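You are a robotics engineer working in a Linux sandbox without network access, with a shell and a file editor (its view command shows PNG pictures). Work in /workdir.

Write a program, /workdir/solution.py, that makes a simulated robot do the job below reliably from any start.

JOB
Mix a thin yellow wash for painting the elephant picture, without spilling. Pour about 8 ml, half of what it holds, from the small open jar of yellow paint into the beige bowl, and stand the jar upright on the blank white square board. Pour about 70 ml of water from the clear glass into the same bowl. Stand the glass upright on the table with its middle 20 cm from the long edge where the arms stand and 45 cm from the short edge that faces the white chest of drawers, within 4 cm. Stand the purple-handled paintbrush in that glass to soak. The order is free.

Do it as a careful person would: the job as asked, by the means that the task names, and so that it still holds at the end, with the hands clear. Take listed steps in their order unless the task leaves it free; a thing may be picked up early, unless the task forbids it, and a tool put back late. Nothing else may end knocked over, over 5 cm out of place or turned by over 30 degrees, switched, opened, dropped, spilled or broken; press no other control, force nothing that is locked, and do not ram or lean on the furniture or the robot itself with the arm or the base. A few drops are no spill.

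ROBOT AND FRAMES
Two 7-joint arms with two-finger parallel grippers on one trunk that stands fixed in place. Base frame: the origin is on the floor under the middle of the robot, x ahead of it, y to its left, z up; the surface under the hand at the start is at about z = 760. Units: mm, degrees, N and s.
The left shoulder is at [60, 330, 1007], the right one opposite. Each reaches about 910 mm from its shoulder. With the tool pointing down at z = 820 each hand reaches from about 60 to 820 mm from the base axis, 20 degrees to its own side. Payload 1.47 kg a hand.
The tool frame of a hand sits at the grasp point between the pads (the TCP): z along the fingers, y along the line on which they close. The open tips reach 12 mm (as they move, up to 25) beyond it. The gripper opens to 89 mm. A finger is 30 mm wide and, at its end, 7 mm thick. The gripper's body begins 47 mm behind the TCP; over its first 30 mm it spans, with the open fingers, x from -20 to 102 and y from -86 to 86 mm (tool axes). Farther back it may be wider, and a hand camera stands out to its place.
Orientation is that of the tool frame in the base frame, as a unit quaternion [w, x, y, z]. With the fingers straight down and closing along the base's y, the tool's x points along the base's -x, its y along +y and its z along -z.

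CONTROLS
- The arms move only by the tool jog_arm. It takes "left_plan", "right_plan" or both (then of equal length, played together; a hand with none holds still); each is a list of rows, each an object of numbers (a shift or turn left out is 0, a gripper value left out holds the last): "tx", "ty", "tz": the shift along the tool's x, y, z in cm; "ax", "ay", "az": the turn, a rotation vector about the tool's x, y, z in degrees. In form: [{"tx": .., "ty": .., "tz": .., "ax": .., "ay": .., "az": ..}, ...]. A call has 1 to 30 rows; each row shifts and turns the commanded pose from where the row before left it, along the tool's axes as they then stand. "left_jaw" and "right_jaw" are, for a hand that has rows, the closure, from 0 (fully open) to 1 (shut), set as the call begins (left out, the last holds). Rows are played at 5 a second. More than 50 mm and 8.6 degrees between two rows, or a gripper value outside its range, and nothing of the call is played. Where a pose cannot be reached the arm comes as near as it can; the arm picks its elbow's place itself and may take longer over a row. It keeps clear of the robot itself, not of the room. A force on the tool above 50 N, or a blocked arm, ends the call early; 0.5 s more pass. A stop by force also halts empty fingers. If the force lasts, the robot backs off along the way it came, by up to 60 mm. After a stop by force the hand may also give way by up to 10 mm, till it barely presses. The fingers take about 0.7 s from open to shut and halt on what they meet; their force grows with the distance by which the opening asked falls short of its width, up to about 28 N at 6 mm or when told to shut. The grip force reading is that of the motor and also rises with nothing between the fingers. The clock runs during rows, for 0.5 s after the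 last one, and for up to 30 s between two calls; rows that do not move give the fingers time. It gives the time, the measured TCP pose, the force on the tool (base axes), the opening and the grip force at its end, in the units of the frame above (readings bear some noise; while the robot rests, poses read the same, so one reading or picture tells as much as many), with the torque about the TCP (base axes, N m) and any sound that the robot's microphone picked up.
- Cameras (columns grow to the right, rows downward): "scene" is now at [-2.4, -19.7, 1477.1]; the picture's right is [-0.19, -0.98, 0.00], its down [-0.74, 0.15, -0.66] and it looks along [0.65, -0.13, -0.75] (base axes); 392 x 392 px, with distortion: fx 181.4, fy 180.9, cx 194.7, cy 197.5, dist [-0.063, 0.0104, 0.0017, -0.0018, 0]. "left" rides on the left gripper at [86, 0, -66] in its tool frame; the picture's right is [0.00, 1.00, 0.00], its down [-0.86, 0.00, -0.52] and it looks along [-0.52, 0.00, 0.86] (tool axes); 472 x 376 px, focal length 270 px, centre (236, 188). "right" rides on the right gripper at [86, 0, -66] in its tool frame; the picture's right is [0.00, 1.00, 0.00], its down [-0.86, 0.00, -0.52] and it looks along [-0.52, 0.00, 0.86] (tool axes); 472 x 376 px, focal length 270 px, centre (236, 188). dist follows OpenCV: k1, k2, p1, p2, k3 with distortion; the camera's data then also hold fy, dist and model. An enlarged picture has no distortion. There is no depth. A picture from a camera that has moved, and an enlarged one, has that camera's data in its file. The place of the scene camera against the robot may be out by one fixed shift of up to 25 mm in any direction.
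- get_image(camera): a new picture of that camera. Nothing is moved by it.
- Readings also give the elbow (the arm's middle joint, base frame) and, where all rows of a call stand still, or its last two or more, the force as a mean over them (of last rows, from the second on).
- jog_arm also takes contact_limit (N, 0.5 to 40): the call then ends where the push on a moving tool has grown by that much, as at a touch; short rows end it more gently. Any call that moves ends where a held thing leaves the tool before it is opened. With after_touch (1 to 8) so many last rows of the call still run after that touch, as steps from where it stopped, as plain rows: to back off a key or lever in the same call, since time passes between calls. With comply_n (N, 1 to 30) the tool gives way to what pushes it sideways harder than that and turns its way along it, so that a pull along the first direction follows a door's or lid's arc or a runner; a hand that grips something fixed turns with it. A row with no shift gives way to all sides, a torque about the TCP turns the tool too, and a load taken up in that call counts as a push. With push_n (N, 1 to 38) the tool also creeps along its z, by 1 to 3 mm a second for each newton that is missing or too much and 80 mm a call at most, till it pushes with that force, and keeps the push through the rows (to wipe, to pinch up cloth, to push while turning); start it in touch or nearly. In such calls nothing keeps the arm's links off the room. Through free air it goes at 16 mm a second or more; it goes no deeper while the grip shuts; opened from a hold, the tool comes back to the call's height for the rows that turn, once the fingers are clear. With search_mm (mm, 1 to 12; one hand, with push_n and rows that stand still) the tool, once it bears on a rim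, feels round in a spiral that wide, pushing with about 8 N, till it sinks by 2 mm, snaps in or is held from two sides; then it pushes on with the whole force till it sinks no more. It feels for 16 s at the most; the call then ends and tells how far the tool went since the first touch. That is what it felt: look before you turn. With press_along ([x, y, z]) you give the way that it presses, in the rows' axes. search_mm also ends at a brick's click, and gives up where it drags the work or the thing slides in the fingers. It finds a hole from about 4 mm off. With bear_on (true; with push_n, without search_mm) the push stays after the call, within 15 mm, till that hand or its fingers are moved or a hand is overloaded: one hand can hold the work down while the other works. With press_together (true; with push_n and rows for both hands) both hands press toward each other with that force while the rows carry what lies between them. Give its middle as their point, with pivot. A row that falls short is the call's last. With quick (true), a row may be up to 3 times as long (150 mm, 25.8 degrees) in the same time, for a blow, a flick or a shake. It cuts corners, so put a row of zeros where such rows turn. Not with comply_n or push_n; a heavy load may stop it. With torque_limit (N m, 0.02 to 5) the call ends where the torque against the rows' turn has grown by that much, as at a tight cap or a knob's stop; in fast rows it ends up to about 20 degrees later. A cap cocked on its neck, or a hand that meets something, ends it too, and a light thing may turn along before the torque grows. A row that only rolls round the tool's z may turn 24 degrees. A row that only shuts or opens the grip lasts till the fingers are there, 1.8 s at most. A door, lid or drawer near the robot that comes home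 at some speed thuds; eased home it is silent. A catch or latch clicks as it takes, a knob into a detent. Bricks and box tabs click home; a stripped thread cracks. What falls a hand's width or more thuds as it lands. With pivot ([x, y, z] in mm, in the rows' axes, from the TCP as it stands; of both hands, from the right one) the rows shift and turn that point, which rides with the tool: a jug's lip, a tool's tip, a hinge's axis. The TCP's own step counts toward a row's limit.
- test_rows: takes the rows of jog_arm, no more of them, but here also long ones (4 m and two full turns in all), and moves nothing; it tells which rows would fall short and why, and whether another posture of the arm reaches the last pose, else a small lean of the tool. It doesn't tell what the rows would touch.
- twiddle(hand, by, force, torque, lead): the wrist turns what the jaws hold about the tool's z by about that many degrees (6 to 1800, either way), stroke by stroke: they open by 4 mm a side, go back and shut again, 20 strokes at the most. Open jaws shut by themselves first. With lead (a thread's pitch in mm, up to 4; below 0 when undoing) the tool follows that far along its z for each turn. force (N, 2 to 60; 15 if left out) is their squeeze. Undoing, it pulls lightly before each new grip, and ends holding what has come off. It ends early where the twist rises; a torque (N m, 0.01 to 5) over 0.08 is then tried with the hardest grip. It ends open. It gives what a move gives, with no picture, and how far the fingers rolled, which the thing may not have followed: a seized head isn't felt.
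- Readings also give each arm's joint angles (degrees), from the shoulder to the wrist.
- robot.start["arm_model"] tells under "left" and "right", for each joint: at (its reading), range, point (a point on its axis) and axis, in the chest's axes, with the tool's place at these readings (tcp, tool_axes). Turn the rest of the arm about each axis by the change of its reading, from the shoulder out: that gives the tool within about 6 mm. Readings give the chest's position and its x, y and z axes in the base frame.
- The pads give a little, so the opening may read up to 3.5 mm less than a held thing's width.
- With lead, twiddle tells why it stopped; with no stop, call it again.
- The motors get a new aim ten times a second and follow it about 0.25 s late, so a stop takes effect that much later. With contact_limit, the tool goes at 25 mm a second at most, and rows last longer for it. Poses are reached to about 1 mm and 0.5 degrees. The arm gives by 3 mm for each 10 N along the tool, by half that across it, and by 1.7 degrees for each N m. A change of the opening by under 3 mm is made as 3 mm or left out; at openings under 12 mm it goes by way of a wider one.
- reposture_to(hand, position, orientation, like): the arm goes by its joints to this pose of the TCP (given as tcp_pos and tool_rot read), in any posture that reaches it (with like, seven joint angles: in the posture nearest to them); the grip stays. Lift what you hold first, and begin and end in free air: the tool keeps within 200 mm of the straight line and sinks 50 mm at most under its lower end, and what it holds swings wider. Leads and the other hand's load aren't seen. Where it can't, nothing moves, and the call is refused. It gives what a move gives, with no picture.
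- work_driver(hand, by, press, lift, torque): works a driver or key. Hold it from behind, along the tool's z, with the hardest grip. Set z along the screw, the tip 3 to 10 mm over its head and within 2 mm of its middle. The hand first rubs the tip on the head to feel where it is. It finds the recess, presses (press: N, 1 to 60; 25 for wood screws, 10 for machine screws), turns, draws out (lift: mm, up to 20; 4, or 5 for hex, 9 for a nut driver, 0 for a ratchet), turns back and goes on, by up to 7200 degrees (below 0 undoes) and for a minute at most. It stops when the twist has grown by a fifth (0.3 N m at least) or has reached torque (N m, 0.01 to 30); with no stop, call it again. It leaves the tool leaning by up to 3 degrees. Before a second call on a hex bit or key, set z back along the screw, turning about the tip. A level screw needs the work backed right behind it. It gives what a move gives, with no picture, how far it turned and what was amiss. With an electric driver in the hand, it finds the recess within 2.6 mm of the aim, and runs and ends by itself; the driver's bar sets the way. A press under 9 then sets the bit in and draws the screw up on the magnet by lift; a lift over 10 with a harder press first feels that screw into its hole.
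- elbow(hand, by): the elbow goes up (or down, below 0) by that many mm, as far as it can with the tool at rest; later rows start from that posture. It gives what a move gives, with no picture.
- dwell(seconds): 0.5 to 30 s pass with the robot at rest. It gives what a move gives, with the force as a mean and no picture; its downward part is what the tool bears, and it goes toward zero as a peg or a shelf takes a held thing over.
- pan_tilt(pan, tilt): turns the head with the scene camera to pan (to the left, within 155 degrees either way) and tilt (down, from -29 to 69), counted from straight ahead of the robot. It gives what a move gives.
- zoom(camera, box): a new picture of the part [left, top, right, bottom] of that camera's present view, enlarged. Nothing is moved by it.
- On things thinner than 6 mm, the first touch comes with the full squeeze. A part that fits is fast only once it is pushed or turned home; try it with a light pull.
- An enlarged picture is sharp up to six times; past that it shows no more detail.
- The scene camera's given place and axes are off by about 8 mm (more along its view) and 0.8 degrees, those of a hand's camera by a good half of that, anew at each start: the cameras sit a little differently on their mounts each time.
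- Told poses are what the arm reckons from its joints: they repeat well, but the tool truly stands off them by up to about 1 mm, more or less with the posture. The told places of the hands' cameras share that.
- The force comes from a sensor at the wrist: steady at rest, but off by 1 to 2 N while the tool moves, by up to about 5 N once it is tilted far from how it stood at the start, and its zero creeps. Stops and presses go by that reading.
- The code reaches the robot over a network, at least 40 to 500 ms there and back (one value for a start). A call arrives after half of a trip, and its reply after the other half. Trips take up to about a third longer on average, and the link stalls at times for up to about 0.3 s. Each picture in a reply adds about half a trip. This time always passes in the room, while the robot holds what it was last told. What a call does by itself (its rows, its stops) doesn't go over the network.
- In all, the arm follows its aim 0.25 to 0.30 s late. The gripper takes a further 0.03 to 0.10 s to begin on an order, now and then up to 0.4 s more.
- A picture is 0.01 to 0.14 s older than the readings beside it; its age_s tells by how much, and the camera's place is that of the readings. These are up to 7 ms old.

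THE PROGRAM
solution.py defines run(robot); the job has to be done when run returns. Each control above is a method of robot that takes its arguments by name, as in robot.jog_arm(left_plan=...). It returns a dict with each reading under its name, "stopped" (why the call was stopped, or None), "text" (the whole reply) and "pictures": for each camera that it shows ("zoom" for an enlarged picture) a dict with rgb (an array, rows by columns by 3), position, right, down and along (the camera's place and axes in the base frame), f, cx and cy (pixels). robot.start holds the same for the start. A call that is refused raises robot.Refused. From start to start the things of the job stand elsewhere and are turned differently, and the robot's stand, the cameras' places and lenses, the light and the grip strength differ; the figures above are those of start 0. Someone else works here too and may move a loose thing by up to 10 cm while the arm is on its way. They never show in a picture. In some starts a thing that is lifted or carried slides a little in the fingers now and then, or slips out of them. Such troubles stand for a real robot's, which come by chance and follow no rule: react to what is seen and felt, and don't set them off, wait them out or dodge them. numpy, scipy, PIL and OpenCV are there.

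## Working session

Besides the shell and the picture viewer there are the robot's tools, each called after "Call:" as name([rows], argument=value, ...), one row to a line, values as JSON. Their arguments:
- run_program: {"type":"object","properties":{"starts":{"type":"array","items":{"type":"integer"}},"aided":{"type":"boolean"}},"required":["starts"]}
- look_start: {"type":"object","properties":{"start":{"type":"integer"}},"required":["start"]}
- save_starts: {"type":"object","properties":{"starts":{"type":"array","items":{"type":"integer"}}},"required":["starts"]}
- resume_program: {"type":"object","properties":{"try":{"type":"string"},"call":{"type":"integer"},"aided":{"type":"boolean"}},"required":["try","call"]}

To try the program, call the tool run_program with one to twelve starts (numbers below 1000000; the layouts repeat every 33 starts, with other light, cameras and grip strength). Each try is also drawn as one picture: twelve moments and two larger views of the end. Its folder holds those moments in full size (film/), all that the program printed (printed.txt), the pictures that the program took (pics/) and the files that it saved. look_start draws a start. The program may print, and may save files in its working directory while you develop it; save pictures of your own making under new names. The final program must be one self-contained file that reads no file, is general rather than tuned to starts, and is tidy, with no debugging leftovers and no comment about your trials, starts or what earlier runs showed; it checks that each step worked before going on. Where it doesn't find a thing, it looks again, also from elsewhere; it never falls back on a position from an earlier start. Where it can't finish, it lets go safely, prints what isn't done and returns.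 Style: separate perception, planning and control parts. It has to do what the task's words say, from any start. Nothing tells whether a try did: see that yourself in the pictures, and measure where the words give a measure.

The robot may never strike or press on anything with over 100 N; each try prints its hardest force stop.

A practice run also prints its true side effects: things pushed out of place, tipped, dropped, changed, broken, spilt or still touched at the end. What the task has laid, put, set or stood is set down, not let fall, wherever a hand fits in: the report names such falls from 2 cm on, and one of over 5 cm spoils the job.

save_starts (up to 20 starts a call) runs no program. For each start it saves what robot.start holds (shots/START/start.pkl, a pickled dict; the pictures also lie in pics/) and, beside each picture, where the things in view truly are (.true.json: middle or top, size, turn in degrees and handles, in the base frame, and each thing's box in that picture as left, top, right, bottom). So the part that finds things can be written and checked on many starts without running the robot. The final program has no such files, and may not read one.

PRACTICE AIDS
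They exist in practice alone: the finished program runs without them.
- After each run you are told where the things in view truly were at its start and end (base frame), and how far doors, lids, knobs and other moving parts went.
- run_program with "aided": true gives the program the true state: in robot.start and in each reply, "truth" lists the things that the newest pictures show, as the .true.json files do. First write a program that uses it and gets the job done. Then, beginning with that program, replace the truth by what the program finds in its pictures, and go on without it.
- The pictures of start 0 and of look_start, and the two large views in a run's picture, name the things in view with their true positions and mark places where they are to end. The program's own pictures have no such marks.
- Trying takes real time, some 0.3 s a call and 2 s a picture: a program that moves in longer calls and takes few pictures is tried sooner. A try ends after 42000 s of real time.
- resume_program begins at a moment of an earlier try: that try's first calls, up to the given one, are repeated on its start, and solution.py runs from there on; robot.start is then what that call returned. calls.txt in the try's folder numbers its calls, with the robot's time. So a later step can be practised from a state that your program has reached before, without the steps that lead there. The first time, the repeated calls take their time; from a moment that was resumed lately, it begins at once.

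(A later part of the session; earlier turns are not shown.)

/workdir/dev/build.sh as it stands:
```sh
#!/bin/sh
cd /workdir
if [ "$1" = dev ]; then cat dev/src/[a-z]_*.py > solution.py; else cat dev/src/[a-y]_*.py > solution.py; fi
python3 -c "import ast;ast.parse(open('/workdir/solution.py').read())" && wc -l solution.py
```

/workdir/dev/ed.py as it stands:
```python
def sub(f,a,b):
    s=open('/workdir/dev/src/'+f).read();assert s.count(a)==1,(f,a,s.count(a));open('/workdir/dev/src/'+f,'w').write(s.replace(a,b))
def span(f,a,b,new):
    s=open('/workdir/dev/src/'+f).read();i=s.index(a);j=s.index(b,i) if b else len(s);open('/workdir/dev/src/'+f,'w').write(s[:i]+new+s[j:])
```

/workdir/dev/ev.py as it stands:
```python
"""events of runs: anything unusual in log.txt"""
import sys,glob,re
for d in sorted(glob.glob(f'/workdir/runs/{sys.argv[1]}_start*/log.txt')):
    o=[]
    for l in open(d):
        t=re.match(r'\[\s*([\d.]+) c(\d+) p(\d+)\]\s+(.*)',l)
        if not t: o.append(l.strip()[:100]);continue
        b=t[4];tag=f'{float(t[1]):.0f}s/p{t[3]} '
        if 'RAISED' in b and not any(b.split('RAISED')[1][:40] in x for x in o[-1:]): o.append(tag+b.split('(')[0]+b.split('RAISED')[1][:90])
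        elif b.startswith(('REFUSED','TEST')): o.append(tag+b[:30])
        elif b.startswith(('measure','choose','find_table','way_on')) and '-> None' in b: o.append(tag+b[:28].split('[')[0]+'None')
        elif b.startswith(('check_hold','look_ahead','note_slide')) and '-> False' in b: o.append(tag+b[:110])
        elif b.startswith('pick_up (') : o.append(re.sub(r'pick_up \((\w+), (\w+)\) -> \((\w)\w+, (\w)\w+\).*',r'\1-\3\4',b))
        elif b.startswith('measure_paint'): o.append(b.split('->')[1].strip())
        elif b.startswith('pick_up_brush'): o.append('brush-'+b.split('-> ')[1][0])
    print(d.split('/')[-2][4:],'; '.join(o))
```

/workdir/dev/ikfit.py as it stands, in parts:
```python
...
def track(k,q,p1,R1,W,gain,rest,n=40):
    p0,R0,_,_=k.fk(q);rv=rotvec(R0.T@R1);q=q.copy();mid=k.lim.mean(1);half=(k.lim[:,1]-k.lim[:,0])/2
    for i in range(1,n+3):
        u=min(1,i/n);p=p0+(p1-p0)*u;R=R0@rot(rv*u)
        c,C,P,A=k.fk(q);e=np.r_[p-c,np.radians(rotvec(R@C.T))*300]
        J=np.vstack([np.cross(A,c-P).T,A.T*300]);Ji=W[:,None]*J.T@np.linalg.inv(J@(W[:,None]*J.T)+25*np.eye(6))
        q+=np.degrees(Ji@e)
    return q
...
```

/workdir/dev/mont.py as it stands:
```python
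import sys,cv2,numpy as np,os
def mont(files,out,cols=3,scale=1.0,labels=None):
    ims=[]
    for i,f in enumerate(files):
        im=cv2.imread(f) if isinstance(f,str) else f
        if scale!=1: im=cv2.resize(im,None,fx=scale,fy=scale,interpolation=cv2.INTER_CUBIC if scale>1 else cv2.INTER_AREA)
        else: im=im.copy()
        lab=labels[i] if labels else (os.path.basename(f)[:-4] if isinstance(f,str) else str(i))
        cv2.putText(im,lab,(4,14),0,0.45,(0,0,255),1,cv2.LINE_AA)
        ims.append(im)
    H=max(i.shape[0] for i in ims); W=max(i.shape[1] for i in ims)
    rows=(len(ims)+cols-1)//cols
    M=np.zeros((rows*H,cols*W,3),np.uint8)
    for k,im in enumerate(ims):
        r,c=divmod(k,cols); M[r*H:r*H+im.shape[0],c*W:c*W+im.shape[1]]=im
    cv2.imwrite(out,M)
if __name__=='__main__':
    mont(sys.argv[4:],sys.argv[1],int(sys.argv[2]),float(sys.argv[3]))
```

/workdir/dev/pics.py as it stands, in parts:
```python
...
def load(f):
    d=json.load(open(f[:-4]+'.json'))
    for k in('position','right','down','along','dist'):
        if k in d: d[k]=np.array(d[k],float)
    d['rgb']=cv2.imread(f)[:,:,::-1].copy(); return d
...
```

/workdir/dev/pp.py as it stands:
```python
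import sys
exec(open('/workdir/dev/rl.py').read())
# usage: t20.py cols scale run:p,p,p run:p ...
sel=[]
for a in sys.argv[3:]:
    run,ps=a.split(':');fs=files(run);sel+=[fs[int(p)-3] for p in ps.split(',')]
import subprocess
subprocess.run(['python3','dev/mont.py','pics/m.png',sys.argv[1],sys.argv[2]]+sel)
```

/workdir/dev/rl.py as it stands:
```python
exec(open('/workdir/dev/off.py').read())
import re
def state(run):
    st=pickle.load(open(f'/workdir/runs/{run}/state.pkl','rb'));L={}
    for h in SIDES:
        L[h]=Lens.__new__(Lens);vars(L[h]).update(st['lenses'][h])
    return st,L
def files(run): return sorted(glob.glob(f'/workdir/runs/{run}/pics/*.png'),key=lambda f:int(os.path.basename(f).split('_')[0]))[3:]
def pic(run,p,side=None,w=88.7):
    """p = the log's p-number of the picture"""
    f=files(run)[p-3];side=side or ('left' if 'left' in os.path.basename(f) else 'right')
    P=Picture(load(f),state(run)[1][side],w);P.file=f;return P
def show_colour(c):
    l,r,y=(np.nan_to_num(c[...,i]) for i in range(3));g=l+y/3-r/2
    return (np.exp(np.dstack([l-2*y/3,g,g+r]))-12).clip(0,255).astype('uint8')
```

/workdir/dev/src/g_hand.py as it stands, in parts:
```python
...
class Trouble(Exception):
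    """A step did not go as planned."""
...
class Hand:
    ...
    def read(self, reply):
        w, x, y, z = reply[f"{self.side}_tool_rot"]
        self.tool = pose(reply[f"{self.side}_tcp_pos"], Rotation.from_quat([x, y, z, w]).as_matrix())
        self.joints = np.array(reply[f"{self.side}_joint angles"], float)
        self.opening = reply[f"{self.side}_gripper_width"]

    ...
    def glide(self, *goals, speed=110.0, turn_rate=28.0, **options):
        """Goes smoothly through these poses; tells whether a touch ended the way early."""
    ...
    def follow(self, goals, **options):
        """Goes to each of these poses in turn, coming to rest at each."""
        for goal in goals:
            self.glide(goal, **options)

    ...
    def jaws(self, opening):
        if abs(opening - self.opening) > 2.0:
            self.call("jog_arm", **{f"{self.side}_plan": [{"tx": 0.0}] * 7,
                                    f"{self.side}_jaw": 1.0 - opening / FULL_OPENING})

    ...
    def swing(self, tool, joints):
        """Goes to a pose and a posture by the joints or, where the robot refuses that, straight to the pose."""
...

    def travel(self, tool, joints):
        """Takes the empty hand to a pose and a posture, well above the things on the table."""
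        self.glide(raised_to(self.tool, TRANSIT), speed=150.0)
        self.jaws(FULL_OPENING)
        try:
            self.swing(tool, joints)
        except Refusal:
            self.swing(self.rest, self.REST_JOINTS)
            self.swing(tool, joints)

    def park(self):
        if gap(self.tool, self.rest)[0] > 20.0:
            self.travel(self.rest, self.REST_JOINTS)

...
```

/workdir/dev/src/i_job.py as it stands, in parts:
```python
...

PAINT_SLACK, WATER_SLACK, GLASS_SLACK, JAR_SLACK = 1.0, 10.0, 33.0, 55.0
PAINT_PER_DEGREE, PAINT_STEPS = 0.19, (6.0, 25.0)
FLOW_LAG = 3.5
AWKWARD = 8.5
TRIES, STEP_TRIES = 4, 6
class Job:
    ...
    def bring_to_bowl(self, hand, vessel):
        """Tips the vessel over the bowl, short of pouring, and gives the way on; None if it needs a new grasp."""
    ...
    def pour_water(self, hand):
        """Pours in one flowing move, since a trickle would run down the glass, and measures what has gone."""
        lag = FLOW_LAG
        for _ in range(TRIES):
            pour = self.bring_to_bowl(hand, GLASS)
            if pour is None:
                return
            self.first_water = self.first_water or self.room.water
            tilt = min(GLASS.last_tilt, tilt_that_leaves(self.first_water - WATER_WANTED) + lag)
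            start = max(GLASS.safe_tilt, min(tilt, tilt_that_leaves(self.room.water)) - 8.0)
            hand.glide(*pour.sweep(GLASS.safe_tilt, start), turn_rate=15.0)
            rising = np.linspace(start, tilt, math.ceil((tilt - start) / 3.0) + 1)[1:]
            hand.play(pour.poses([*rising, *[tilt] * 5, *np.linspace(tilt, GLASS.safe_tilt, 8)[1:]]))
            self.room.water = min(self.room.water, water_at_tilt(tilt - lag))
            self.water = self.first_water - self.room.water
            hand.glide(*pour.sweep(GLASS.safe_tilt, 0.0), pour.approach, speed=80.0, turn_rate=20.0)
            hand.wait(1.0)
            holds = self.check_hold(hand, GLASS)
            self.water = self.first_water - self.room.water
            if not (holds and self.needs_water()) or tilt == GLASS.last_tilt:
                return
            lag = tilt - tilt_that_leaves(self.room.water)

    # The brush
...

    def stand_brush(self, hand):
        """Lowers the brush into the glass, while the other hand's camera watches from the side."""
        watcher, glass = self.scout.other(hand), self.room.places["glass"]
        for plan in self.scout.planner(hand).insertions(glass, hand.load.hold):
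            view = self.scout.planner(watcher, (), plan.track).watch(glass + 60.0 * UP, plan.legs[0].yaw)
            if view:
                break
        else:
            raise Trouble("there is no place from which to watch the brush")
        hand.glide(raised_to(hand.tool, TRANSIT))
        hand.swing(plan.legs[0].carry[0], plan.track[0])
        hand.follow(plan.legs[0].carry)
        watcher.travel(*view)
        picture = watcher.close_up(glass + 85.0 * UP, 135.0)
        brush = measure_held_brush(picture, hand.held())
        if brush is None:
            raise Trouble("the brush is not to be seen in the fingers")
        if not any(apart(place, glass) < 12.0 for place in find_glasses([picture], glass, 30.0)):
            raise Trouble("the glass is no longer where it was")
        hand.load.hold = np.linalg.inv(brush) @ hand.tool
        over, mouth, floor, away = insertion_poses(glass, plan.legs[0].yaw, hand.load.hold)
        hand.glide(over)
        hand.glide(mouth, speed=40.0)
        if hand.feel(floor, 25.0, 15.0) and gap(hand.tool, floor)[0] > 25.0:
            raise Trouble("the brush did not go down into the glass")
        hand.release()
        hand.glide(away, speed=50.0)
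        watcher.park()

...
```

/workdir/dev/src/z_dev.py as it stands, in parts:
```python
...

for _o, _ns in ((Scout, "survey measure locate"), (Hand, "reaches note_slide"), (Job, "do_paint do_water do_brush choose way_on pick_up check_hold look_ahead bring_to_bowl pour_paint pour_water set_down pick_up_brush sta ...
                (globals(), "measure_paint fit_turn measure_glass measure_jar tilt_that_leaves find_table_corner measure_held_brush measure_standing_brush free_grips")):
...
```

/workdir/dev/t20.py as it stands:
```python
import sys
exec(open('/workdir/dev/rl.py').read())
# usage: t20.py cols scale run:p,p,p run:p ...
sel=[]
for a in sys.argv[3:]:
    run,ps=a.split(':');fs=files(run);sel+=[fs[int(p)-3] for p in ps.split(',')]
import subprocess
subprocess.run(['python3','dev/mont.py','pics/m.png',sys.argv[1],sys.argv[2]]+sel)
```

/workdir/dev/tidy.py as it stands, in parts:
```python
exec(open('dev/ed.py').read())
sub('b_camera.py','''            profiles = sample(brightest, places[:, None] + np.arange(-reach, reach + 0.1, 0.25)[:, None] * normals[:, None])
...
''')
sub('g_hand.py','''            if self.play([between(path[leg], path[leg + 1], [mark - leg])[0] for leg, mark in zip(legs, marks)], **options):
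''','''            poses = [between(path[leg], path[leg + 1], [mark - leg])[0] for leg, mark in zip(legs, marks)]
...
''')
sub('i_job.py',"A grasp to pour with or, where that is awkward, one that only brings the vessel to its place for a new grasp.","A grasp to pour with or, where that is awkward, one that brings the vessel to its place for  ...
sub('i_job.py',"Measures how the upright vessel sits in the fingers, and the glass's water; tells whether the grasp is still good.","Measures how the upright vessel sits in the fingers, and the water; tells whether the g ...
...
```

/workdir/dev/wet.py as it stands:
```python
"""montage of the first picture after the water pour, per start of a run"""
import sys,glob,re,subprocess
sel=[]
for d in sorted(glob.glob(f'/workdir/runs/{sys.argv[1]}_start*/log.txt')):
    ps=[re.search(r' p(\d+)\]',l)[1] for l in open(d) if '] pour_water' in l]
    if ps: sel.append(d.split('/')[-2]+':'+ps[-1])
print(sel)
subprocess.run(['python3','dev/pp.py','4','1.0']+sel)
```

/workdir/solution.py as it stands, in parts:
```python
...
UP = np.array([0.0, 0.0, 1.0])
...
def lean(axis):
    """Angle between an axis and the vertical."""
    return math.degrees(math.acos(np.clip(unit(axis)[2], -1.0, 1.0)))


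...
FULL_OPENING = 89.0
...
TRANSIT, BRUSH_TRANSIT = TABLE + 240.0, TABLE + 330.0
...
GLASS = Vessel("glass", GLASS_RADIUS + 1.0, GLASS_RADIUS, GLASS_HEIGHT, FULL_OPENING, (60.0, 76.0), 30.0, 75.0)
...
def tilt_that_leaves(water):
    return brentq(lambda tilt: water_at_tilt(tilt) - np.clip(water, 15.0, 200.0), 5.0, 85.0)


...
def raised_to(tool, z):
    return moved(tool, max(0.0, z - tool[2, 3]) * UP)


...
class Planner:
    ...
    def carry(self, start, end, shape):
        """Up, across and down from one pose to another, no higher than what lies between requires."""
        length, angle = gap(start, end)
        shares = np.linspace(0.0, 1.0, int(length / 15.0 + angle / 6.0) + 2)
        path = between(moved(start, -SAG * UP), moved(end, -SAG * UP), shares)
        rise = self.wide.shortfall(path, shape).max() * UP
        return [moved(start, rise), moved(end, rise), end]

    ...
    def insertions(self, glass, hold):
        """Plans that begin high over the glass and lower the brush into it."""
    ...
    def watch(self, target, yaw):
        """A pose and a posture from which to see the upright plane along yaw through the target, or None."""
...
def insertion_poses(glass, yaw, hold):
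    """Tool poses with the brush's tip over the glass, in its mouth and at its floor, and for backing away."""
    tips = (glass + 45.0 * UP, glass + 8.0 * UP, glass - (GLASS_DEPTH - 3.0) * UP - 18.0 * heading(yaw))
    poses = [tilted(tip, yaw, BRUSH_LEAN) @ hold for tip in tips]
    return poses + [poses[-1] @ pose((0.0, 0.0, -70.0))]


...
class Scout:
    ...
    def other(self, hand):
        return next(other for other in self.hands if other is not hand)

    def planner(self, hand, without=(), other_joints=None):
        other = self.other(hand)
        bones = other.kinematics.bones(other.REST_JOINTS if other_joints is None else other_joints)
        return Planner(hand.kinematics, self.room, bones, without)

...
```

```bash
cd /workdir; cat > dev/e20.py <<'EOF'
exec(open('dev/ed.py').read())
sub('i_job.py','JAR_SLACK = 1.0, 10.0, 33.0, 55.0','JAR_SLACK = 1.0, 6.0, 33.0, 55.0')
sub('i_job.py','FLOW_LAG = 3.5\n','FLOW_LAGS = (3.5, 3.0, 4.5, 6.0)\n')
sub('i_job.py','''        lag = FLOW_LAG
        for _ in range(TRIES):
            pour = self.bring_to_bowl(hand, GLASS)''','''        for lag in FLOW_LAGS:
            pour = self.bring_to_bowl(hand, GLASS)''')
sub('i_job.py','''            lag = tilt - tilt_that_leaves(self.room.water)
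''','')
sub('i_job.py','"""Pours in one flowing move, since a trickle would run down the glass, and measures what has gone."""','"""Pours in one flowing move, since a trickle would run down the glass; tops up if too little has gone."""')
span('g_hand.py','    def travel(self, tool, joints):','    def park(self):','''    def swing_round(self, tool, joints):
        """Swings to a pose and a posture, by way of the rest pose if the direct way is refused."""
        try:
            self.swing(tool, joints)
        except Refusal:
            self.swing(self.rest, self.REST_JOINTS)
            self.swing(tool, joints)

    def travel(self, tool, joints):
        """Takes the empty hand to a pose and a posture, well above the things on the table."""
        self.glide(raised_to(self.tool, TRANSIT), speed=150.0)
        self.jaws(FULL_OPENING)
        self.swing_round(tool, joints)

''')
span('i_job.py','    def stand_brush(self, hand):','        picture = watcher.close_up','''    def bring_to_glass(self, hand, watcher, glass):
        """Takes the brush over the glass and the watcher's camera to its side; gives the yaw of the brush's lean."""
        hand.glide(raised_to(hand.tool, TRANSIT))
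        for plan in self.scout.planner(hand).insertions(glass, hand.load.hold)[:12]:
            leg = plan.legs[0]
            view = self.scout.planner(watcher, (), plan.track).watch(glass + 60.0 * UP, leg.yaw)
            if view is None:
                continue
            try:
                hand.swing_round(leg.carry[0], plan.track[0])
            except Refusal:
                continue
            hand.follow(leg.carry)
            watcher.travel(*view)
            return leg.yaw
        raise Trouble("there is no way to bring the brush to the glass and watch it")

    def stand_brush(self, hand):
        """Lowers the brush into the glass, while the other hand's camera watches from the side."""
        watcher, glass = self.scout.other(hand), self.room.places["glass"]
        yaw = self.bring_to_glass(hand, watcher, glass)
''')
sub('i_job.py','insertion_poses(glass, plan.legs[0].yaw, hand.load.hold)','insertion_poses(glass, yaw, hand.load.hold)')
EOF
python3 dev/e20.py; sed -i 's/pick_up_brush stand_brush/pick_up_brush bring_to_glass stand_brush/' dev/src/z_dev.py; dev/build.sh; diff dev/sol_v1.py solution.py; awk 'length>120' solution.py
```

```text
1894 solution.py
1335,1338c1335,1336
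<     def travel(self, tool, joints):
<         """Takes the empty hand to a pose and a posture, well above the things on the table."""
<         self.glide(raised_to(self.tool, TRANSIT), speed=150.0)
<         self.jaws(FULL_OPENING)
---
>     def swing_round(self, tool, joints):
>         """Swings to a pose and a posture, by way of the rest pose if the direct way is refused."""
1344a1343,1348
>     def travel(self, tool, joints):
>         """Takes the empty hand to a pose and a posture, well above the things on the table."""
>         self.glide(raised_to(self.tool, TRANSIT), speed=150.0)
>         self.jaws(FULL_OPENING)
>         self.swing_round(tool, joints)
> 
1533c1537
< PAINT_SLACK, WATER_SLACK, GLASS_SLACK, JAR_SLACK = 1.0, 10.0, 33.0, 55.0
---
> PAINT_SLACK, WATER_SLACK, GLASS_SLACK, JAR_SLACK = 1.0, 6.0, 33.0, 55.0
1535c1539
< FLOW_LAG = 3.5
---
> FLOW_LAGS = (3.5, 3.0, 4.5, 6.0)
1720,1722c1724,1725
<         """Pours in one flowing move, since a trickle would run down the glass, and measures what has gone."""
<         lag = FLOW_LAG
<         for _ in range(TRIES):
---
>         """Pours in one flowing move, since a trickle would run down the glass; tops up if too little has gone."""
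>         for lag in FLOW_LAGS:
1740d1742
<             lag = tilt - tilt_that_leaves(self.room.water)
1772a1775,1791
>     def bring_to_glass(self, hand, watcher, glass):
>         """Takes the brush over the glass and the watcher's camera to its side; gives the yaw of the brush's lean."""
>         hand.glide(raised_to(hand.tool, TRANSIT))
>         for plan in self.scout.planner(hand).insertions(glass, hand.load.hold)[:12]:
>             leg = plan.legs[0]
>             view = self.scout.planner(watcher, (), plan.track).watch(glass + 60.0 * UP, leg.yaw)
>             if view is None:
>                 continue
>             try:
>                 hand.swing_round(leg.carry[0], plan.track[0])
>             except Refusal:
>                 continue
>             hand.follow(leg.carry)
>             watcher.travel(*view)
>             return leg.yaw
>         raise Trouble("there is no way to bring the brush to the glass and watch it")
> 
1776,1785c1795
<         for plan in self.scout.planner(hand).insertions(glass, hand.load.hold):
<             view = self.scout.planner(watcher, (), plan.track).watch(glass + 60.0 * UP, plan.legs[0].yaw)
<             if view:
<                 break
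<         else:
<             raise Trouble("there is no place from which to watch the brush")
<         hand.glide(raised_to(hand.tool, TRANSIT))
<         hand.swing(plan.legs[0].carry[0], plan.track[0])
<         hand.follow(plan.legs[0].carry)
<         watcher.travel(*view)
---
>         yaw = self.bring_to_glass(hand, watcher, glass)
1793c1803
<         over, mouth, floor, away = insertion_poses(glass, plan.legs[0].yaw, hand.load.hold)
---
>         over, mouth, floor, away = insertion_poses(glass, yaw, hand.load.hold)
```

```bash
cd /workdir; sed -i 's/insertions(glass, hand.load.hold)\[:12\]:/insertions(glass, hand.load.hold):/' dev/src/i_job.py; dev/build.sh dev; echo 'FLOW_LAGS = (1.0,) + FLOW_LAGS[1:]' >> solution.py; python3 -B -c "import ast;ast.parse(open('solution.py').read())"
```

```text
1988 solution.py
```

Call:
run_program(starts=[1021,1023,1003,1005,1019,1020,1022], aided=true)

```text
start 1021: the program ran to its end; ended at 475 s after 216 calls; force stops 0; side effects: none; picture: runs/031_start1021/film.png
truly, at the start (base frame, mm): paint jar middle [478.0, 237.0, 779.0], turned 74.0 degrees; bead bowl middle [353.0, 33.0, 781.0], turned 36.0 degrees; blank board middle [393.0, 403.0, 762.0], turned -28.0 degrees; rinsing glass middle [827.0, -129.0, 803.0], turned 113.0 degrees; craft table top top [670.0, 100.0, 760.0], turned -90.0 degrees; flat paintbrush middle [634.0, 280.0, 763.0], turned -6.0 degrees; tape roll middle [580.0, -87.0, 763.0], turned 96.0 degrees
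truly, at the end (base frame, mm): paint jar middle [428.0, 403.0, 784.0], turned 71.0 degrees; bead bowl middle [353.0, 33.0, 781.0], turned 36.0 degrees; blank board middle [393.0, 403.0, 762.0], turned -28.0 degrees; rinsing glass middle [460.0, -201.0, 803.0], turned 139.0 degrees; craft table top top [670.0, 100.0, 760.0], turned -90.0 degrees; flat paintbrush middle [446.0, -226.0, 845.0], turned 60.0 degrees
truly, parts that move: glue pump slides from 0 (shut) to 13 (open) mm: -0 at the start, -0 to -0 on the way, -0 at the end; dryer switch slides from 0 (shut) to 16 (open) mm: -0 at the start, -0 to -0 on the way, -0 at the end; shavings drawer slides from 0 (shut) to 52 (open) mm: -0 at the start, -0 to -0 on the way, -0 at the end
undone []
paint 8.1 water 74 clock 475 calls 215 pics 63 cpu 51

start 1023: the program ran to its end; ended at 539 s after 276 calls; force stops 0; side effects: none; picture: runs/031_start1023/film.png
truly, at the start (base frame, mm): paint jar middle [664.0, 386.0, 779.0], turned 1.0 degrees; bead bowl middle [291.0, 10.0, 781.0], turned 151.0 degrees; blank board middle [431.0, 263.0, 762.0], turned 155.0 degrees; rinsing glass middle [765.0, -136.0, 803.0], turned 117.0 degrees; craft table top top [620.0, 150.0, 760.0], turned -90.0 degrees; flat paintbrush middle [568.0, 46.0, 767.0], turned 45.0 degrees; marker cap middle [593.0, 285.0, 766.0], turned 75.0 degrees; elephant picture middle [631.0, 129.0, 762.0], turned -107.0 degrees; tape roll middle [530.0, -37.0, 763.0], turned 96.0 degrees; paint jar lid middle [672.0, 173.0, 770.0], turned -90.0 degrees; marker pen middle [644.0, 272.0, 766.0], turned 75.0 degrees; eraser middle [520.0, -150.0, 766.0], turned -65.0 degrees; stick-on mirror middle [541.0, 425.0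, 762.0], turned -90.0 degrees; stick-on mirror middle [568.0, 431.0, 762.0], turned -90.0 degrees; pencil middle [634.0, -42.0, 763.0], turned -14.0 degrees; backing card middle [550.0, 450.0, 760.0], turned -78.0 degrees
truly, at the end (base frame, mm): paint jar middle [428.0, 265.0, 784.0], turned -76.0 degrees; bead bowl middle [291.0, 10.0, 781.0], turned 151.0 degrees; blank board middle [431.0, 263.0, 762.0], turned 155.0 degrees; rinsing glass middle [410.0, -151.0, 803.0], turned 174.0 degrees; craft table top top [620.0, 150.0, 760.0], turned -90.0 degrees; flat paintbrush middle [388.0, -169.0, 845.0], turned 41.0 degrees
truly, parts that move: dryer switch slides from 0 (shut) to 16 (open) mm: -0 at the start, -0 to -0 on the way, -0 at the end; glue pump slides from 0 (shut) to 13 (open) mm: -0 at the start, -0 to -0 on the way, -0 at the end; shavings drawer slides from 0 (shut) to 52 (open) mm: -0 at the start, -0 to -0 on the way, -0 at the end
undone []
paint 8.7 water 75 clock 539 calls 276 pics 95 cpu 69

start 1003: the program ran to its end; ended at 563 s after 216 calls; force stops 0; side effects: none; picture: runs/031_start1003/film.png
truly, at the start (base frame, mm): paint jar middle [658.0, 123.0, 779.0], turned -118.0 degrees; bead bowl middle [420.0, -30.0, 781.0], turned -90.0 degrees; blank board middle [390.0, 200.0, 762.0], turned -90.0 degrees; rinsing glass middle [750.0, -205.0, 803.0], turned -90.0 degrees; craft table top top [620.0, 50.0, 760.0], turned -90.0 degrees; flat paintbrush middle [568.0, -54.0, 767.0], turned 45.0 degrees; eraser middle [520.0, -250.0, 766.0], turned -65.0 degrees; tape roll middle [530.0, -137.0, 763.0], turned 96.0 degrees; mixing cup middle [650.0, -195.0, 776.0], turned -90.0 degrees; pencil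 middle [634.0, -142.0, 763.0], turned -14.0 degrees; dryer switch middle [676.0, -385.0, 810.0], slid to -0.0 (shut 0.0, open 16.0); colouring pencil middle [571.0, -473.0, 763.0], turned -2.0 degrees
truly, at the end (base frame, mm): paint jar middle [388.0, 203.0, 784.0], turned -86.0 degrees; bead bowl middle [420.0, -30.0, 781.0], turned -90.0 degrees; blank board middle [390.0, 200.0, 762.0], turned -90.0 degrees; rinsing glass middle [410.0, -248.0, 803.0], turned -51.0 degrees; craft table top top [620.0, 50.0, 760.0], turned -90.0 degrees; flat paintbrush middle [395.0, -272.0, 845.0], turned 60.0 degrees; crumpled paper middle [529.0, -640.0, 783.0], turned -90.0 degrees
truly, parts that move: dryer switch slides from 0 (shut) to 16 (open) mm: -0 at the start, -0 to -0 on the way, -0 at the end; glue pump slides from 0 (shut) to 13 (open) mm: -0 at the start, -0 to -0 on the way, -0 at the end; shavings drawer slides from 0 (shut) to 52 (open) mm: -0 at the start, -0 to -0 on the way, -0 at the end
undone []
paint 8.0 water 72 clock 562 calls 216 pics 63 cpu 52

start 1005: the program ran to its end; ended at 569 s after 249 calls; force stops 0; side effects: none; picture: runs/031_start1005/film.png
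truly, at the start (base frame, mm): paint jar middle [539.0, 101.0, 779.0], turned 65.0 degrees; bead bowl middle [287.0, -136.0, 781.0], turned -165.0 degrees; blank board middle [367.0, 322.0, 762.0], turned -106.0 degrees; rinsing glass middle [750.0, -205.0, 803.0], turned -90.0 degrees; craft table top top [620.0, 50.0, 760.0], turned -90.0 degrees; flat paintbrush middle [568.0, -54.0, 767.0], turned 45.0 degrees; eraser middle [520.0, -250.0, 766.0], turned -65.0 degrees; tape roll middle [530.0, -137.0, 763.0], turned 96.0 degrees; mixing cup middle [650.0, -195.0, 776.0], turned -90.0 degrees; pencil middle [634.0, -142.0, 763.0], turned -14.0 degrees; dryer switch middle [676.0, -385.0, 810.0], slid to -0.0 (shut 0.0, open 16.0); craft dryer middle [669.0, -383.0, 783.0], turned 160.0 degrees; colouring pencil middle [571.0, -473.0, 763.0], turned -2.0 degrees; colouring pencil middle [577.0, -504.0, 763.0], turned 1.0 degrees
truly, at the end (base frame, mm): paint jar middle [370.0, 314.0, 784.0], turned 107.0 degrees; bead bowl middle [287.0, -136.0, 781.0], turned -165.0 degrees; blank board middle [368.0, 322.0, 762.0], turned -106.0 degrees; rinsing glass middle [412.0, -251.0, 803.0], turned -43.0 degrees; craft table top top [620.0, 50.0, 760.0], turned -90.0 degrees; flat paintbrush middle [398.0, -276.0, 845.0], turned 60.0 degrees
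truly, parts that move: dryer switch slides from 0 (shut) to 16 (open) mm: -0 at the start, -0 to -0 on the way, -0 at the end; glue pump slides from 0 (shut) to 13 (open) mm: -0 at the start, -0 to -0 on the way, -0 at the end; shavings drawer slides from 0 (shut) to 52 (open) mm: -0 at the start, -0 to -0 on the way, -0 at the end
undone []
paint 7.3 water 70 clock 569 calls 249 pics 67 cpu 65

start 1019: the program ran to its end; ended at 480 s after 206 calls; force stops 0; side effects: none; picture: runs/031_start1019/film.png
truly, at the start (base frame, mm): paint jar middle [870.0, 21.0, 779.0], turned 36.0 degrees; bead bowl middle [348.0, 90.0, 781.0], turned -161.0 degrees; blank board middle [333.0, 325.0, 762.0], turned -163.0 degrees; rinsing glass middle [779.0, -205.0, 803.0], turned 82.0 degrees; craft table top top [620.0, 50.0, 760.0], turned -90.0 degrees; flat paintbrush middle [568.0, -54.0, 767.0], turned 45.0 degrees; tape roll middle [530.0, -137.0, 763.0], turned 96.0 degrees; eraser middle [520.0, -250.0, 766.0], turned -65.0 degrees; pencil middle [634.0, -142.0, 763.0], turned -14.0 degrees
truly, at the end (base frame, mm): paint jar middle [333.0, 324.0, 784.0], turned -33.0 degrees; bead bowl middle [348.0, 90.0, 781.0], turned -161.0 degrees; blank board middle [333.0, 325.0, 762.0], turned -163.0 degrees; rinsing glass middle [410.0, -248.0, 803.0], turned 127.0 degrees; craft table top top [620.0, 50.0, 760.0], turned -90.0 degrees; flat paintbrush middle [395.0, -272.0, 845.0], turned 58.0 degrees
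truly, parts that move: glue pump slides from 0 (shut) to 13 (open) mm: -0 at the start, -0 to -0 on the way, -0 at the end; dryer switch slides from 0 (shut) to 16 (open) mm: -0 at the start, -0 to -0 on the way, -0 at the end; shavings drawer slides from 0 (shut) to 52 (open) mm: -0 at the start, -0 to -0 on the way, -0 at the end
undone []
paint 7.7 water 74 clock 480 calls 206 pics 63 cpu 43

start 1020: the program ran to its end; ended at 458 s after 216 calls; force stops 0; side effects: none; picture: runs/031_start1020/film.png
truly, at the start (base frame, mm): paint jar middle [783.0, 14.0, 779.0], turned -4.0 degrees; bead bowl middle [466.0, 5.0, 781.0], turned -94.0 degrees; blank board middle [410.0, 481.0, 762.0], turned 20.0 degrees; rinsing glass middle [878.0, -111.0, 803.0], turned 83.0 degrees; craft table top top [720.0, 150.0, 760.0], turned -90.0 degrees; flat paintbrush middle [496.0, 190.0, 763.0], turned -9.0 degrees; eraser middle [620.0, -150.0, 766.0], turned -65.0 degrees; tape roll middle [630.0, -37.0, 763.0], turned 96.0 degrees
truly, at the end (base frame, mm): paint jar middle [411.0, 481.0, 784.0], turned -6.0 degrees; bead bowl middle [466.0, 5.0, 781.0], turned -94.0 degrees; blank board middle [410.0, 481.0, 762.0], turned 20.0 degrees; rinsing glass middle [513.0, -141.0, 803.0], turned 137.0 degrees; craft table top top [720.0, 150.0, 760.0], turned -90.0 degrees; flat paintbrush middle [500.0, -115.0, 845.0], turned -60.0 degrees
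truly, parts that move: dryer switch slides from 0 (shut) to 16 (open) mm: -0 at the start, -0 to -0 on the way, -0 at the end; shavings drawer slides from 0 (shut) to 52 (open) mm: -0 at the start, -0 to -0 on the way, -0 at the end; glue pump slides from 0 (shut) to 13 (open) mm: -0 at the start, -0 to -0 on the way, -0 at the end
undone []
paint 7.8 water 73 clock 458 calls 216 pics 67 cpu 53

start 1022: the program ran to its end; ended at 471 s after 211 calls; force stops 0; side effects: none; picture: runs/031_start1022/film.png
truly, at the start (base frame, mm): paint jar middle [516.0, 52.0, 779.0], turned 105.0 degrees; bead bowl middle [291.0, -190.0, 781.0], turned -95.0 degrees; blank board middle [360.0, 228.0, 762.0], turned 123.0 degrees; rinsing glass middle [755.0, -352.0, 803.0], turned 115.0 degrees; craft table top top [620.0, -50.0, 760.0], turned -90.0 degrees; flat paintbrush middle [369.0, -76.0, 763.0], turned -9.0 degrees; eraser middle [520.0, -350.0, 766.0], turned -65.0 degrees; tape roll middle [530.0, -237.0, 763.0], turned 96.0 degrees; marker cap middle [593.0, 85.0, 766.0], turned 75.0 degrees; mixing cup middle [650.0, -295.0, 776.0], turned -90.0 degrees; dryer switch middle [676.0, -485.0, 810.0], slid to -0.0 (shut 0.0, open 16.0); colouring pencil middle [571.0, -573.0, 763.0], turned -2.0 degrees; pencil middle [634.0, -242.0, 763.0], turned -14.0 degrees; stick-on mirror middle [541.0, 226.0, 762.0], turned -90.0 degrees; stick-on mirror middle [568.0, 231.0, 762.0], turned -90.0 degrees; craft dryer middle [669.0, -482.0, 783.0], turned 160.0 degrees
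truly, at the end (base frame, mm): paint jar middle [361.0, 230.0, 784.0], turned 156.0 degrees; bead bowl middle [291.0, -190.0, 781.0], turned -95.0 degrees; blank board middle [360.0, 228.0, 762.0], turned 123.0 degrees; rinsing glass middle [411.0, -345.0, 803.0], turned 147.0 degrees; craft table top top [620.0, -50.0, 760.0], turned -90.0 degrees; flat paintbrush middle [408.0, -317.0, 845.0], turned -79.0 degrees; crumpled paper middle [529.0, -740.0, 783.0], turned -90.0 degrees
truly, parts that move: dryer switch slides from 0 (shut) to 16 (open) mm: -0 at the start, -0 to -0 on the way, -0 at the end; painting turntable turns from 0 (shut) to 360 (open) degrees: 0 at the start, 0 to 0 on the way, 0 at the end; glue pump slides from 0 (shut) to 13 (open) mm: -0 at the start, -0 to -0 on the way, -0 at the end; shavings drawer slides from 0 (shut) to 52 (open) mm: -0 at the start, -0 to -0 on the way, -0 at the end
undone []
paint 7.0 water 75 clock 471 calls 211 pics 63 cpu 48
```

```bash
cd /workdir; dev/build.sh; for r in runs/031_*; do echo "== $r"; grep -E "tilt_that|pour_water|REFUSED|bring_to_glass|RAISED|make_safe" $r/log.txt | cut -c1-150; done; python3 dev/wet.py 031
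```

```text
1894 solution.py
== runs/031_start1003
[ 344.1 c136 p46] tilt_that_leaves (58.31) -> 61.96 
[ 344.1 c136 p46] tilt_that_leaves (128.31) -> 44.40 
[ 371.2 c146 p50] tilt_that_leaves (58.31) -> 61.96 
[ 371.2 c146 p50] tilt_that_leaves (66.09) -> 59.88 
[ 388.7 c151 p51] pour_water (right) -> None  w 68.0 hold [-11.    0.  -34.7]z[0.82, 0.0, -0.57]
[ 503.1 c193 p57] bring_to_glass (left, right, [ 409.2 -247.4  845.6]) -> -120.00  w 6.1 hold [-22.   0. 135.]z[1.0, 0.0, 0.0]
== runs/031_start1005
[ 390.1 c171 p50] tilt_that_leaves (57.48) -> 62.18 
[ 390.1 c171 p50] tilt_that_leaves (127.48) -> 44.64 
[ 414.4 c182 p54] tilt_that_leaves (57.48) -> 62.18 
[ 414.4 c182 p54] tilt_that_leaves (69.05) -> 59.12 
[ 430.0 c187 p55] pour_water (right) -> None  w 67.9 hold [-12.9   0.  -31.8]z[0.74, 0.0, -0.68]
[ 518.6 c226 p61] bring_to_glass (left, right, [ 412.7 -253.   845.4]) -> -120.00  w 5.9 hold [-22.   0. 135.]z[1.0, 0.0, 0.0]
== runs/031_start1019
[ 288.3 c129 p46] tilt_that_leaves (59.90) -> 61.52 
[ 288.3 c129 p46] tilt_that_leaves (129.90) -> 43.95 
[ 316.8 c141 p50] tilt_that_leaves (59.90) -> 61.52 
[ 316.8 c141 p50] tilt_that_leaves (68.30) -> 59.31 
[ 333.1 c146 p51] pour_water (right) -> None  w 68.5 hold [-11.    0.  -37.6]z[0.87, 0.0, -0.5]
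[ 430.4 c185 p57] bring_to_glass (left, right, [ 409.5 -248.3  845.6]) -> -120.00  w 6.1 hold [-22.   0. 135.]z[1.0, 0.0, 0.0]
== runs/031_start1020
[ 282.1 c139 p50] tilt_that_leaves (57.51) -> 62.18 
[ 282.1 c139 p50] tilt_that_leaves (127.51) -> 44.63 
[ 304.9 c149 p54] tilt_that_leaves (57.51) -> 62.18 
[ 304.9 c149 p54] tilt_that_leaves (71.28) -> 58.55 
[ 320.2 c154 p55] pour_water (right) -> None  w 68.4 hold [-11.    0.  -37.6]z[0.87, 0.0, -0.5]
[ 411.8 c194 p61] bring_to_glass (right, left, [ 512.9 -139.   847.2]) -> 120.00  w 6.1 hold [-22.   0. 145.]z[1.0, 0.0, 0.0]
== runs/031_start1021
[ 293.8 c138 p46] tilt_that_leaves (59.91) -> 61.52 
[ 293.8 c138 p46] tilt_that_leaves (129.91) -> 43.94 
[ 316.8 c148 p50] tilt_that_leaves (59.91) -> 61.52 
[ 316.8 c148 p50] tilt_that_leaves (66.82) -> 59.69 
[ 332.5 c153 p51] pour_water (right) -> None  w 67.6 hold [-11.    0.  -37.6]z[0.87, 0.0, -0.5]
[ 410.8 c187 p57]   REFUSED reposture_to {'hand': 'left', 'position': [434.13, -247.11, 1090.0], 'orientation': [-0.42, -0.44, 0.76, -0.24], 'like': [
[ 424.6 c191 p57] bring_to_glass (left, right, [ 460.6 -201.3  845.8]) -> -120.00  w 6.1 hold [-22.   0. 135.]z[1.0, 0.0, 0.0]
== runs/031_start1022
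[ 292.1 c134 p46] tilt_that_leaves (57.48) -> 62.18 
[ 292.1 c134 p46] tilt_that_leaves (127.48) -> 44.64 
[ 318.5 c146 p50] tilt_that_leaves (57.48) -> 62.18 
[ 318.5 c146 p50] tilt_that_leaves (63.13) -> 60.66 
[ 334.5 c151 p51] pour_water (right) -> None  w 67.7 hold [-11.    0.  -37.6]z[0.87, 0.0, -0.5]
[ 421.8 c190 p57] bring_to_glass (right, left, [ 411.6 -343.2  846.3]) -> 100.00  w 6.0 hold [-22.   0. 135.]z[1.0, 0.0, 0.0]
== runs/031_start1023
[ 368.6 c200 p78] tilt_that_leaves (59.08) -> 61.75 
[ 368.6 c200 p78] tilt_that_leaves (129.08) -> 44.18 
[ 390.8 c210 p82] tilt_that_leaves (59.08) -> 61.75 
[ 390.8 c210 p82] tilt_that_leaves (68.28) -> 59.31 
[ 406.2 c215 p83] pour_water (right) -> None  w 68.5 hold [-11.    0.  -37.6]z[0.87, 0.0, -0.5]
[ 490.7 c253 p89] bring_to_glass (left, right, [ 409.1 -149.2  846.2]) -> -140.00  w 6.1 hold [-22.  -0. 135.]z[1.0, -0.0, 0.0]
['031_start1003:51', '031_start1005:55', '031_start1019:51', '031_start1020:55', '031_start1021:51', '031_start1022:51', '031_start1023:83']
```

View /workdir/pics/m.png

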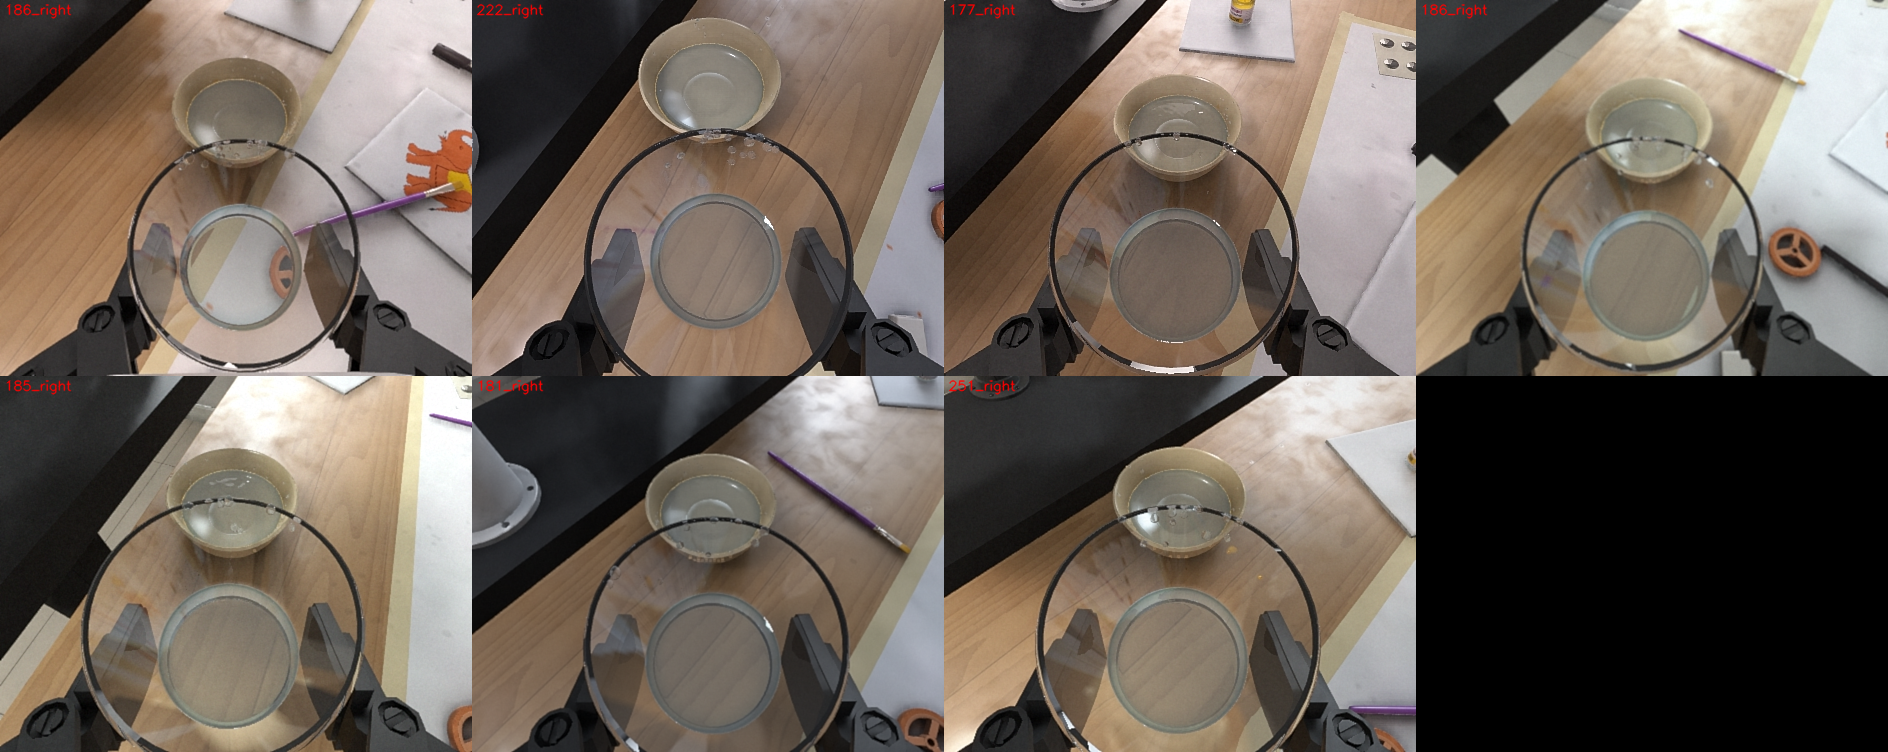

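```bash
cd /workdir; python3 dev/ev.py 031 | cut -c1-220 | head -40; grep -nE "survey|measure |locate|is_done" runs/031_start1023/log.txt | cut -c1-190 | head -32; cp solution.py dev/sol_v2.py; tail -7 solution.py
```

```text
start1003 jar-rT; 2.28; 8.05; glass-rT; brush-l
start1005 jar-rT; 162s/p34 note_slide ([ 311.7 -261.5  858.3]z[0.0, 0.0, 1.0], 8.00) -> False ; 162s/p34 check_hold (right, jar) -> False  | true [311.0, -261.0, 838.0] tilt 0; jar-rT; 2.12; 7.29; glass-rT; brush-l
start1019 jar-lT; 2.01; 7.69; glass-rT; brush-l
start1020 jar-lT; 1.73; 7.82; 225s/p40 measure_jar (Picture, None; 225s/p40 measure (left, jar, None; glass-rT; brush-r
start1021 jar-rT; 1.67; 8.12; glass-rT; brush-l; 411s/p57 REFUSED reposture_to {'hand': ; 411s/p57 TEST left hand would fall shor
start1022 jar-rT; 2.06; 7.01; glass-rT; brush-r
start1023 jar-lT; 2.21; 8.68; 217s/p40 measure_jar (Picture, None; 217s/p40 measure (left, jar, None; glass-rT; brush-l
3:[  98.0 c63 p31] measure (right, glass, [ 762.5 -136.5  845. ], 45.00) -> [ 766.1 -134.6  844.6]z[0.0, 0.0, 1.0]  | true [765.0, -136.0, 803.0] tilt 0
4:[  98.0 c63 p31] survey () -> None 
5:[  98.0 c63 p31] paint_is_done () -> False 
7:[ 106.9 c67 p32] measure (left, jar, [663.2 385.2 798. ], 45.00) -> [664.8 384.9 798. ]z[0.0, 0.0, 1.0]  | true [664.0, 386.0, 779.0] tilt 0
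8:[ 106.9 c67 p32] locate (jar) -> [664.8 384.9 798. ]z[0.0, 0.0, 1.0]  | true [664.0, 386.0, 779.0] tilt 0
12:[ 123.8 c73 p33] measure (left, jar, [664.8 384.9 798. ], 20.00) -> [664.9 385.5 798. ]z[0.0, 0.0, 1.0]  | true [664.0, 386.0, 779.0] tilt 0
19:[ 144.0 c83 p35] measure (left, bowl, [289.5  11.5 801. ], 125.00) -> [293.  12. 801.]z[0.0, 0.0, 1.0]  | true [291.0, 10.0, 781.0] tilt 0
27:[ 189.2 c99 p39] measure (left, board, [428. 263. 765.], 125.00) -> [433.5 266.  765. ]z[0.0, 0.0, 1.0]  | true [431.0, 263.0, 762.0] tilt 0
33:[ 217.2 c108 p40] measure (left, jar, [428. 263. 803.], 45.00) -> None  | true [428.0, 265.0, 784.0] tilt 0
35:[ 304.4 c175 p71] measure (right, glass, [ 765.5 -135.   845. ], 45.00) -> [ 765.8 -134.5  844.3]z[0.0, 0.0, 1.0]  | true [765.0, -136.0, 803.0] tilt 0
36:[ 304.4 c175 p71] survey (40.00) -> None 
38:[ 313.9 c179 p72] measure (left, jar, [424.7 263.2 798. ], 45.00) -> [429.4 264.5 798. ]z[0.0, 0.0, 1.0]  | true [428.0, 265.0, 784.0] tilt 0
39:[ 313.9 c179 p72] locate (jar) -> [429.4 264.5 798. ]z[0.0, 0.0, 1.0]  | true [428.0, 265.0, 784.0] tilt 0
40:[ 315.0 c181 p73] measure (left, board, [428. 263. 765.], 120.00) -> [428.5 263.5 765. ]z[0.0, 0.0, 1.0]  | true [431.0, 263.0, 762.0] tilt 0
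41:[ 315.0 c181 p73] locate (board) -> [428.5 263.5 765. ]z[0.0, 0.0, 1.0]  | true [431.0, 263.0, 762.0] tilt 0
42:[ 315.0 c181 p73] paint_is_done () -> True 
43:[ 315.0 c181 p73] water_is_done () -> False 
45:[ 323.6 c185 p74] measure (right, glass, [ 765.8 -134.5  844.3], 45.00) -> [ 765.9 -134.4  844.5]z[0.0, 0.0, 1.0]  | true [765.0, -136.0, 803.0] tilt 0
46:[ 323.6 c185 p74] locate (glass) -> [ 765.9 -134.4  844.5]z[0.0, 0.0, 1.0]  | true [765.0, -136.0, 803.0] tilt 0
50:[ 340.4 c189 p75] measure (right, glass, [ 765.9 -134.4  844.5], 20.00) -> [ 765.7 -134.5  844.3]z[0.0, 0.0, 1.0]  | true [765.0, -136.0, 803.0] tilt 0
58:[ 362.0 c198 p77] measure (right, bowl, [291.    8.5 801. ], 125.00) -> [291.5   9.  801. ]z[0.0, 0.0, 1.0]  | true [291.0, 10.0, 781.0] tilt 0
75:[ 383.1 c208 p81] measure (right, bowl, [291.5   9.  801. ], 125.00) -> [290.5   9.5 801. ]z[0.0, 0.0, 1.0]  | true [291.0, 10.0, 781.0] tilt 0
97:[ 438.9 c229 p85] measure (left, jar, [429.4 264.5 798. ], 45.00) -> [429.4 264.6 798. ]z[0.0, 0.0, 1.0]  | true [428.0, 265.0, 784.0] tilt 0
98:[ 438.9 c229 p85] locate (jar) -> [429.4 264.6 798. ]z[0.0, 0.0, 1.0]  | true [428.0, 265.0, 784.0] tilt 0
99:[ 440.0 c231 p86] measure (left, board, [428.5 263.5 765. ], 120.00) -> [429. 264. 765.]z[0.0, 0.0, 1.0]  | true [431.0, 263.0, 762.0] tilt 0
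100:[ 440.0 c231 p86] locate (board) -> [429. 264. 765.]z[0.0, 0.0, 1.0]  | true [431.0, 263.0, 762.0] tilt 0
101:[ 440.0 c231 p86] paint_is_done () -> True 
103:[ 447.8 c234 p87] measure (right, glass, [ 409.3 -150.3  845. ], 45.00) -> [ 409.1 -149.2  846.2]z[0.0, 0.0, 1.0]  | true [410.0, -151.0, 803.0] tilt 0
104:[ 447.8 c234 p87] locate (glass) -> [ 409.1 -149.2  846.2]z[0.0, 0.0, 1.0]  | true [410.0, -151.0, 803.0] tilt 0
105:[ 447.8 c234 p87] water_is_done () -> True 
106:[ 447.8 c234 p87] brush_is_done () -> False 
108:[ 454.4 c237 p88] measure (left, brush, [555.1  35.6 764. ], 45.00) -> [635.8 111.7 763. ]z[-0.71, -0.7, 0.0]  | true [568.0, 46.0, 767.0] tilt 4


def run(robot):
    job = Job(robot)
    undone = job.run()
    print(f"Poured about {job.paint:.1f} ml of paint and {job.water:.0f} ml of water.")
    print("Not done: " + "; ".join(undone) + "." if undone else "All steps are seen to be done.")
```

```bash
cd /workdir; python3 dev/pp.py 3 1.0 031_start1023:40,72,85 031_start1020:40,41,44
```

```text
(no output)
```

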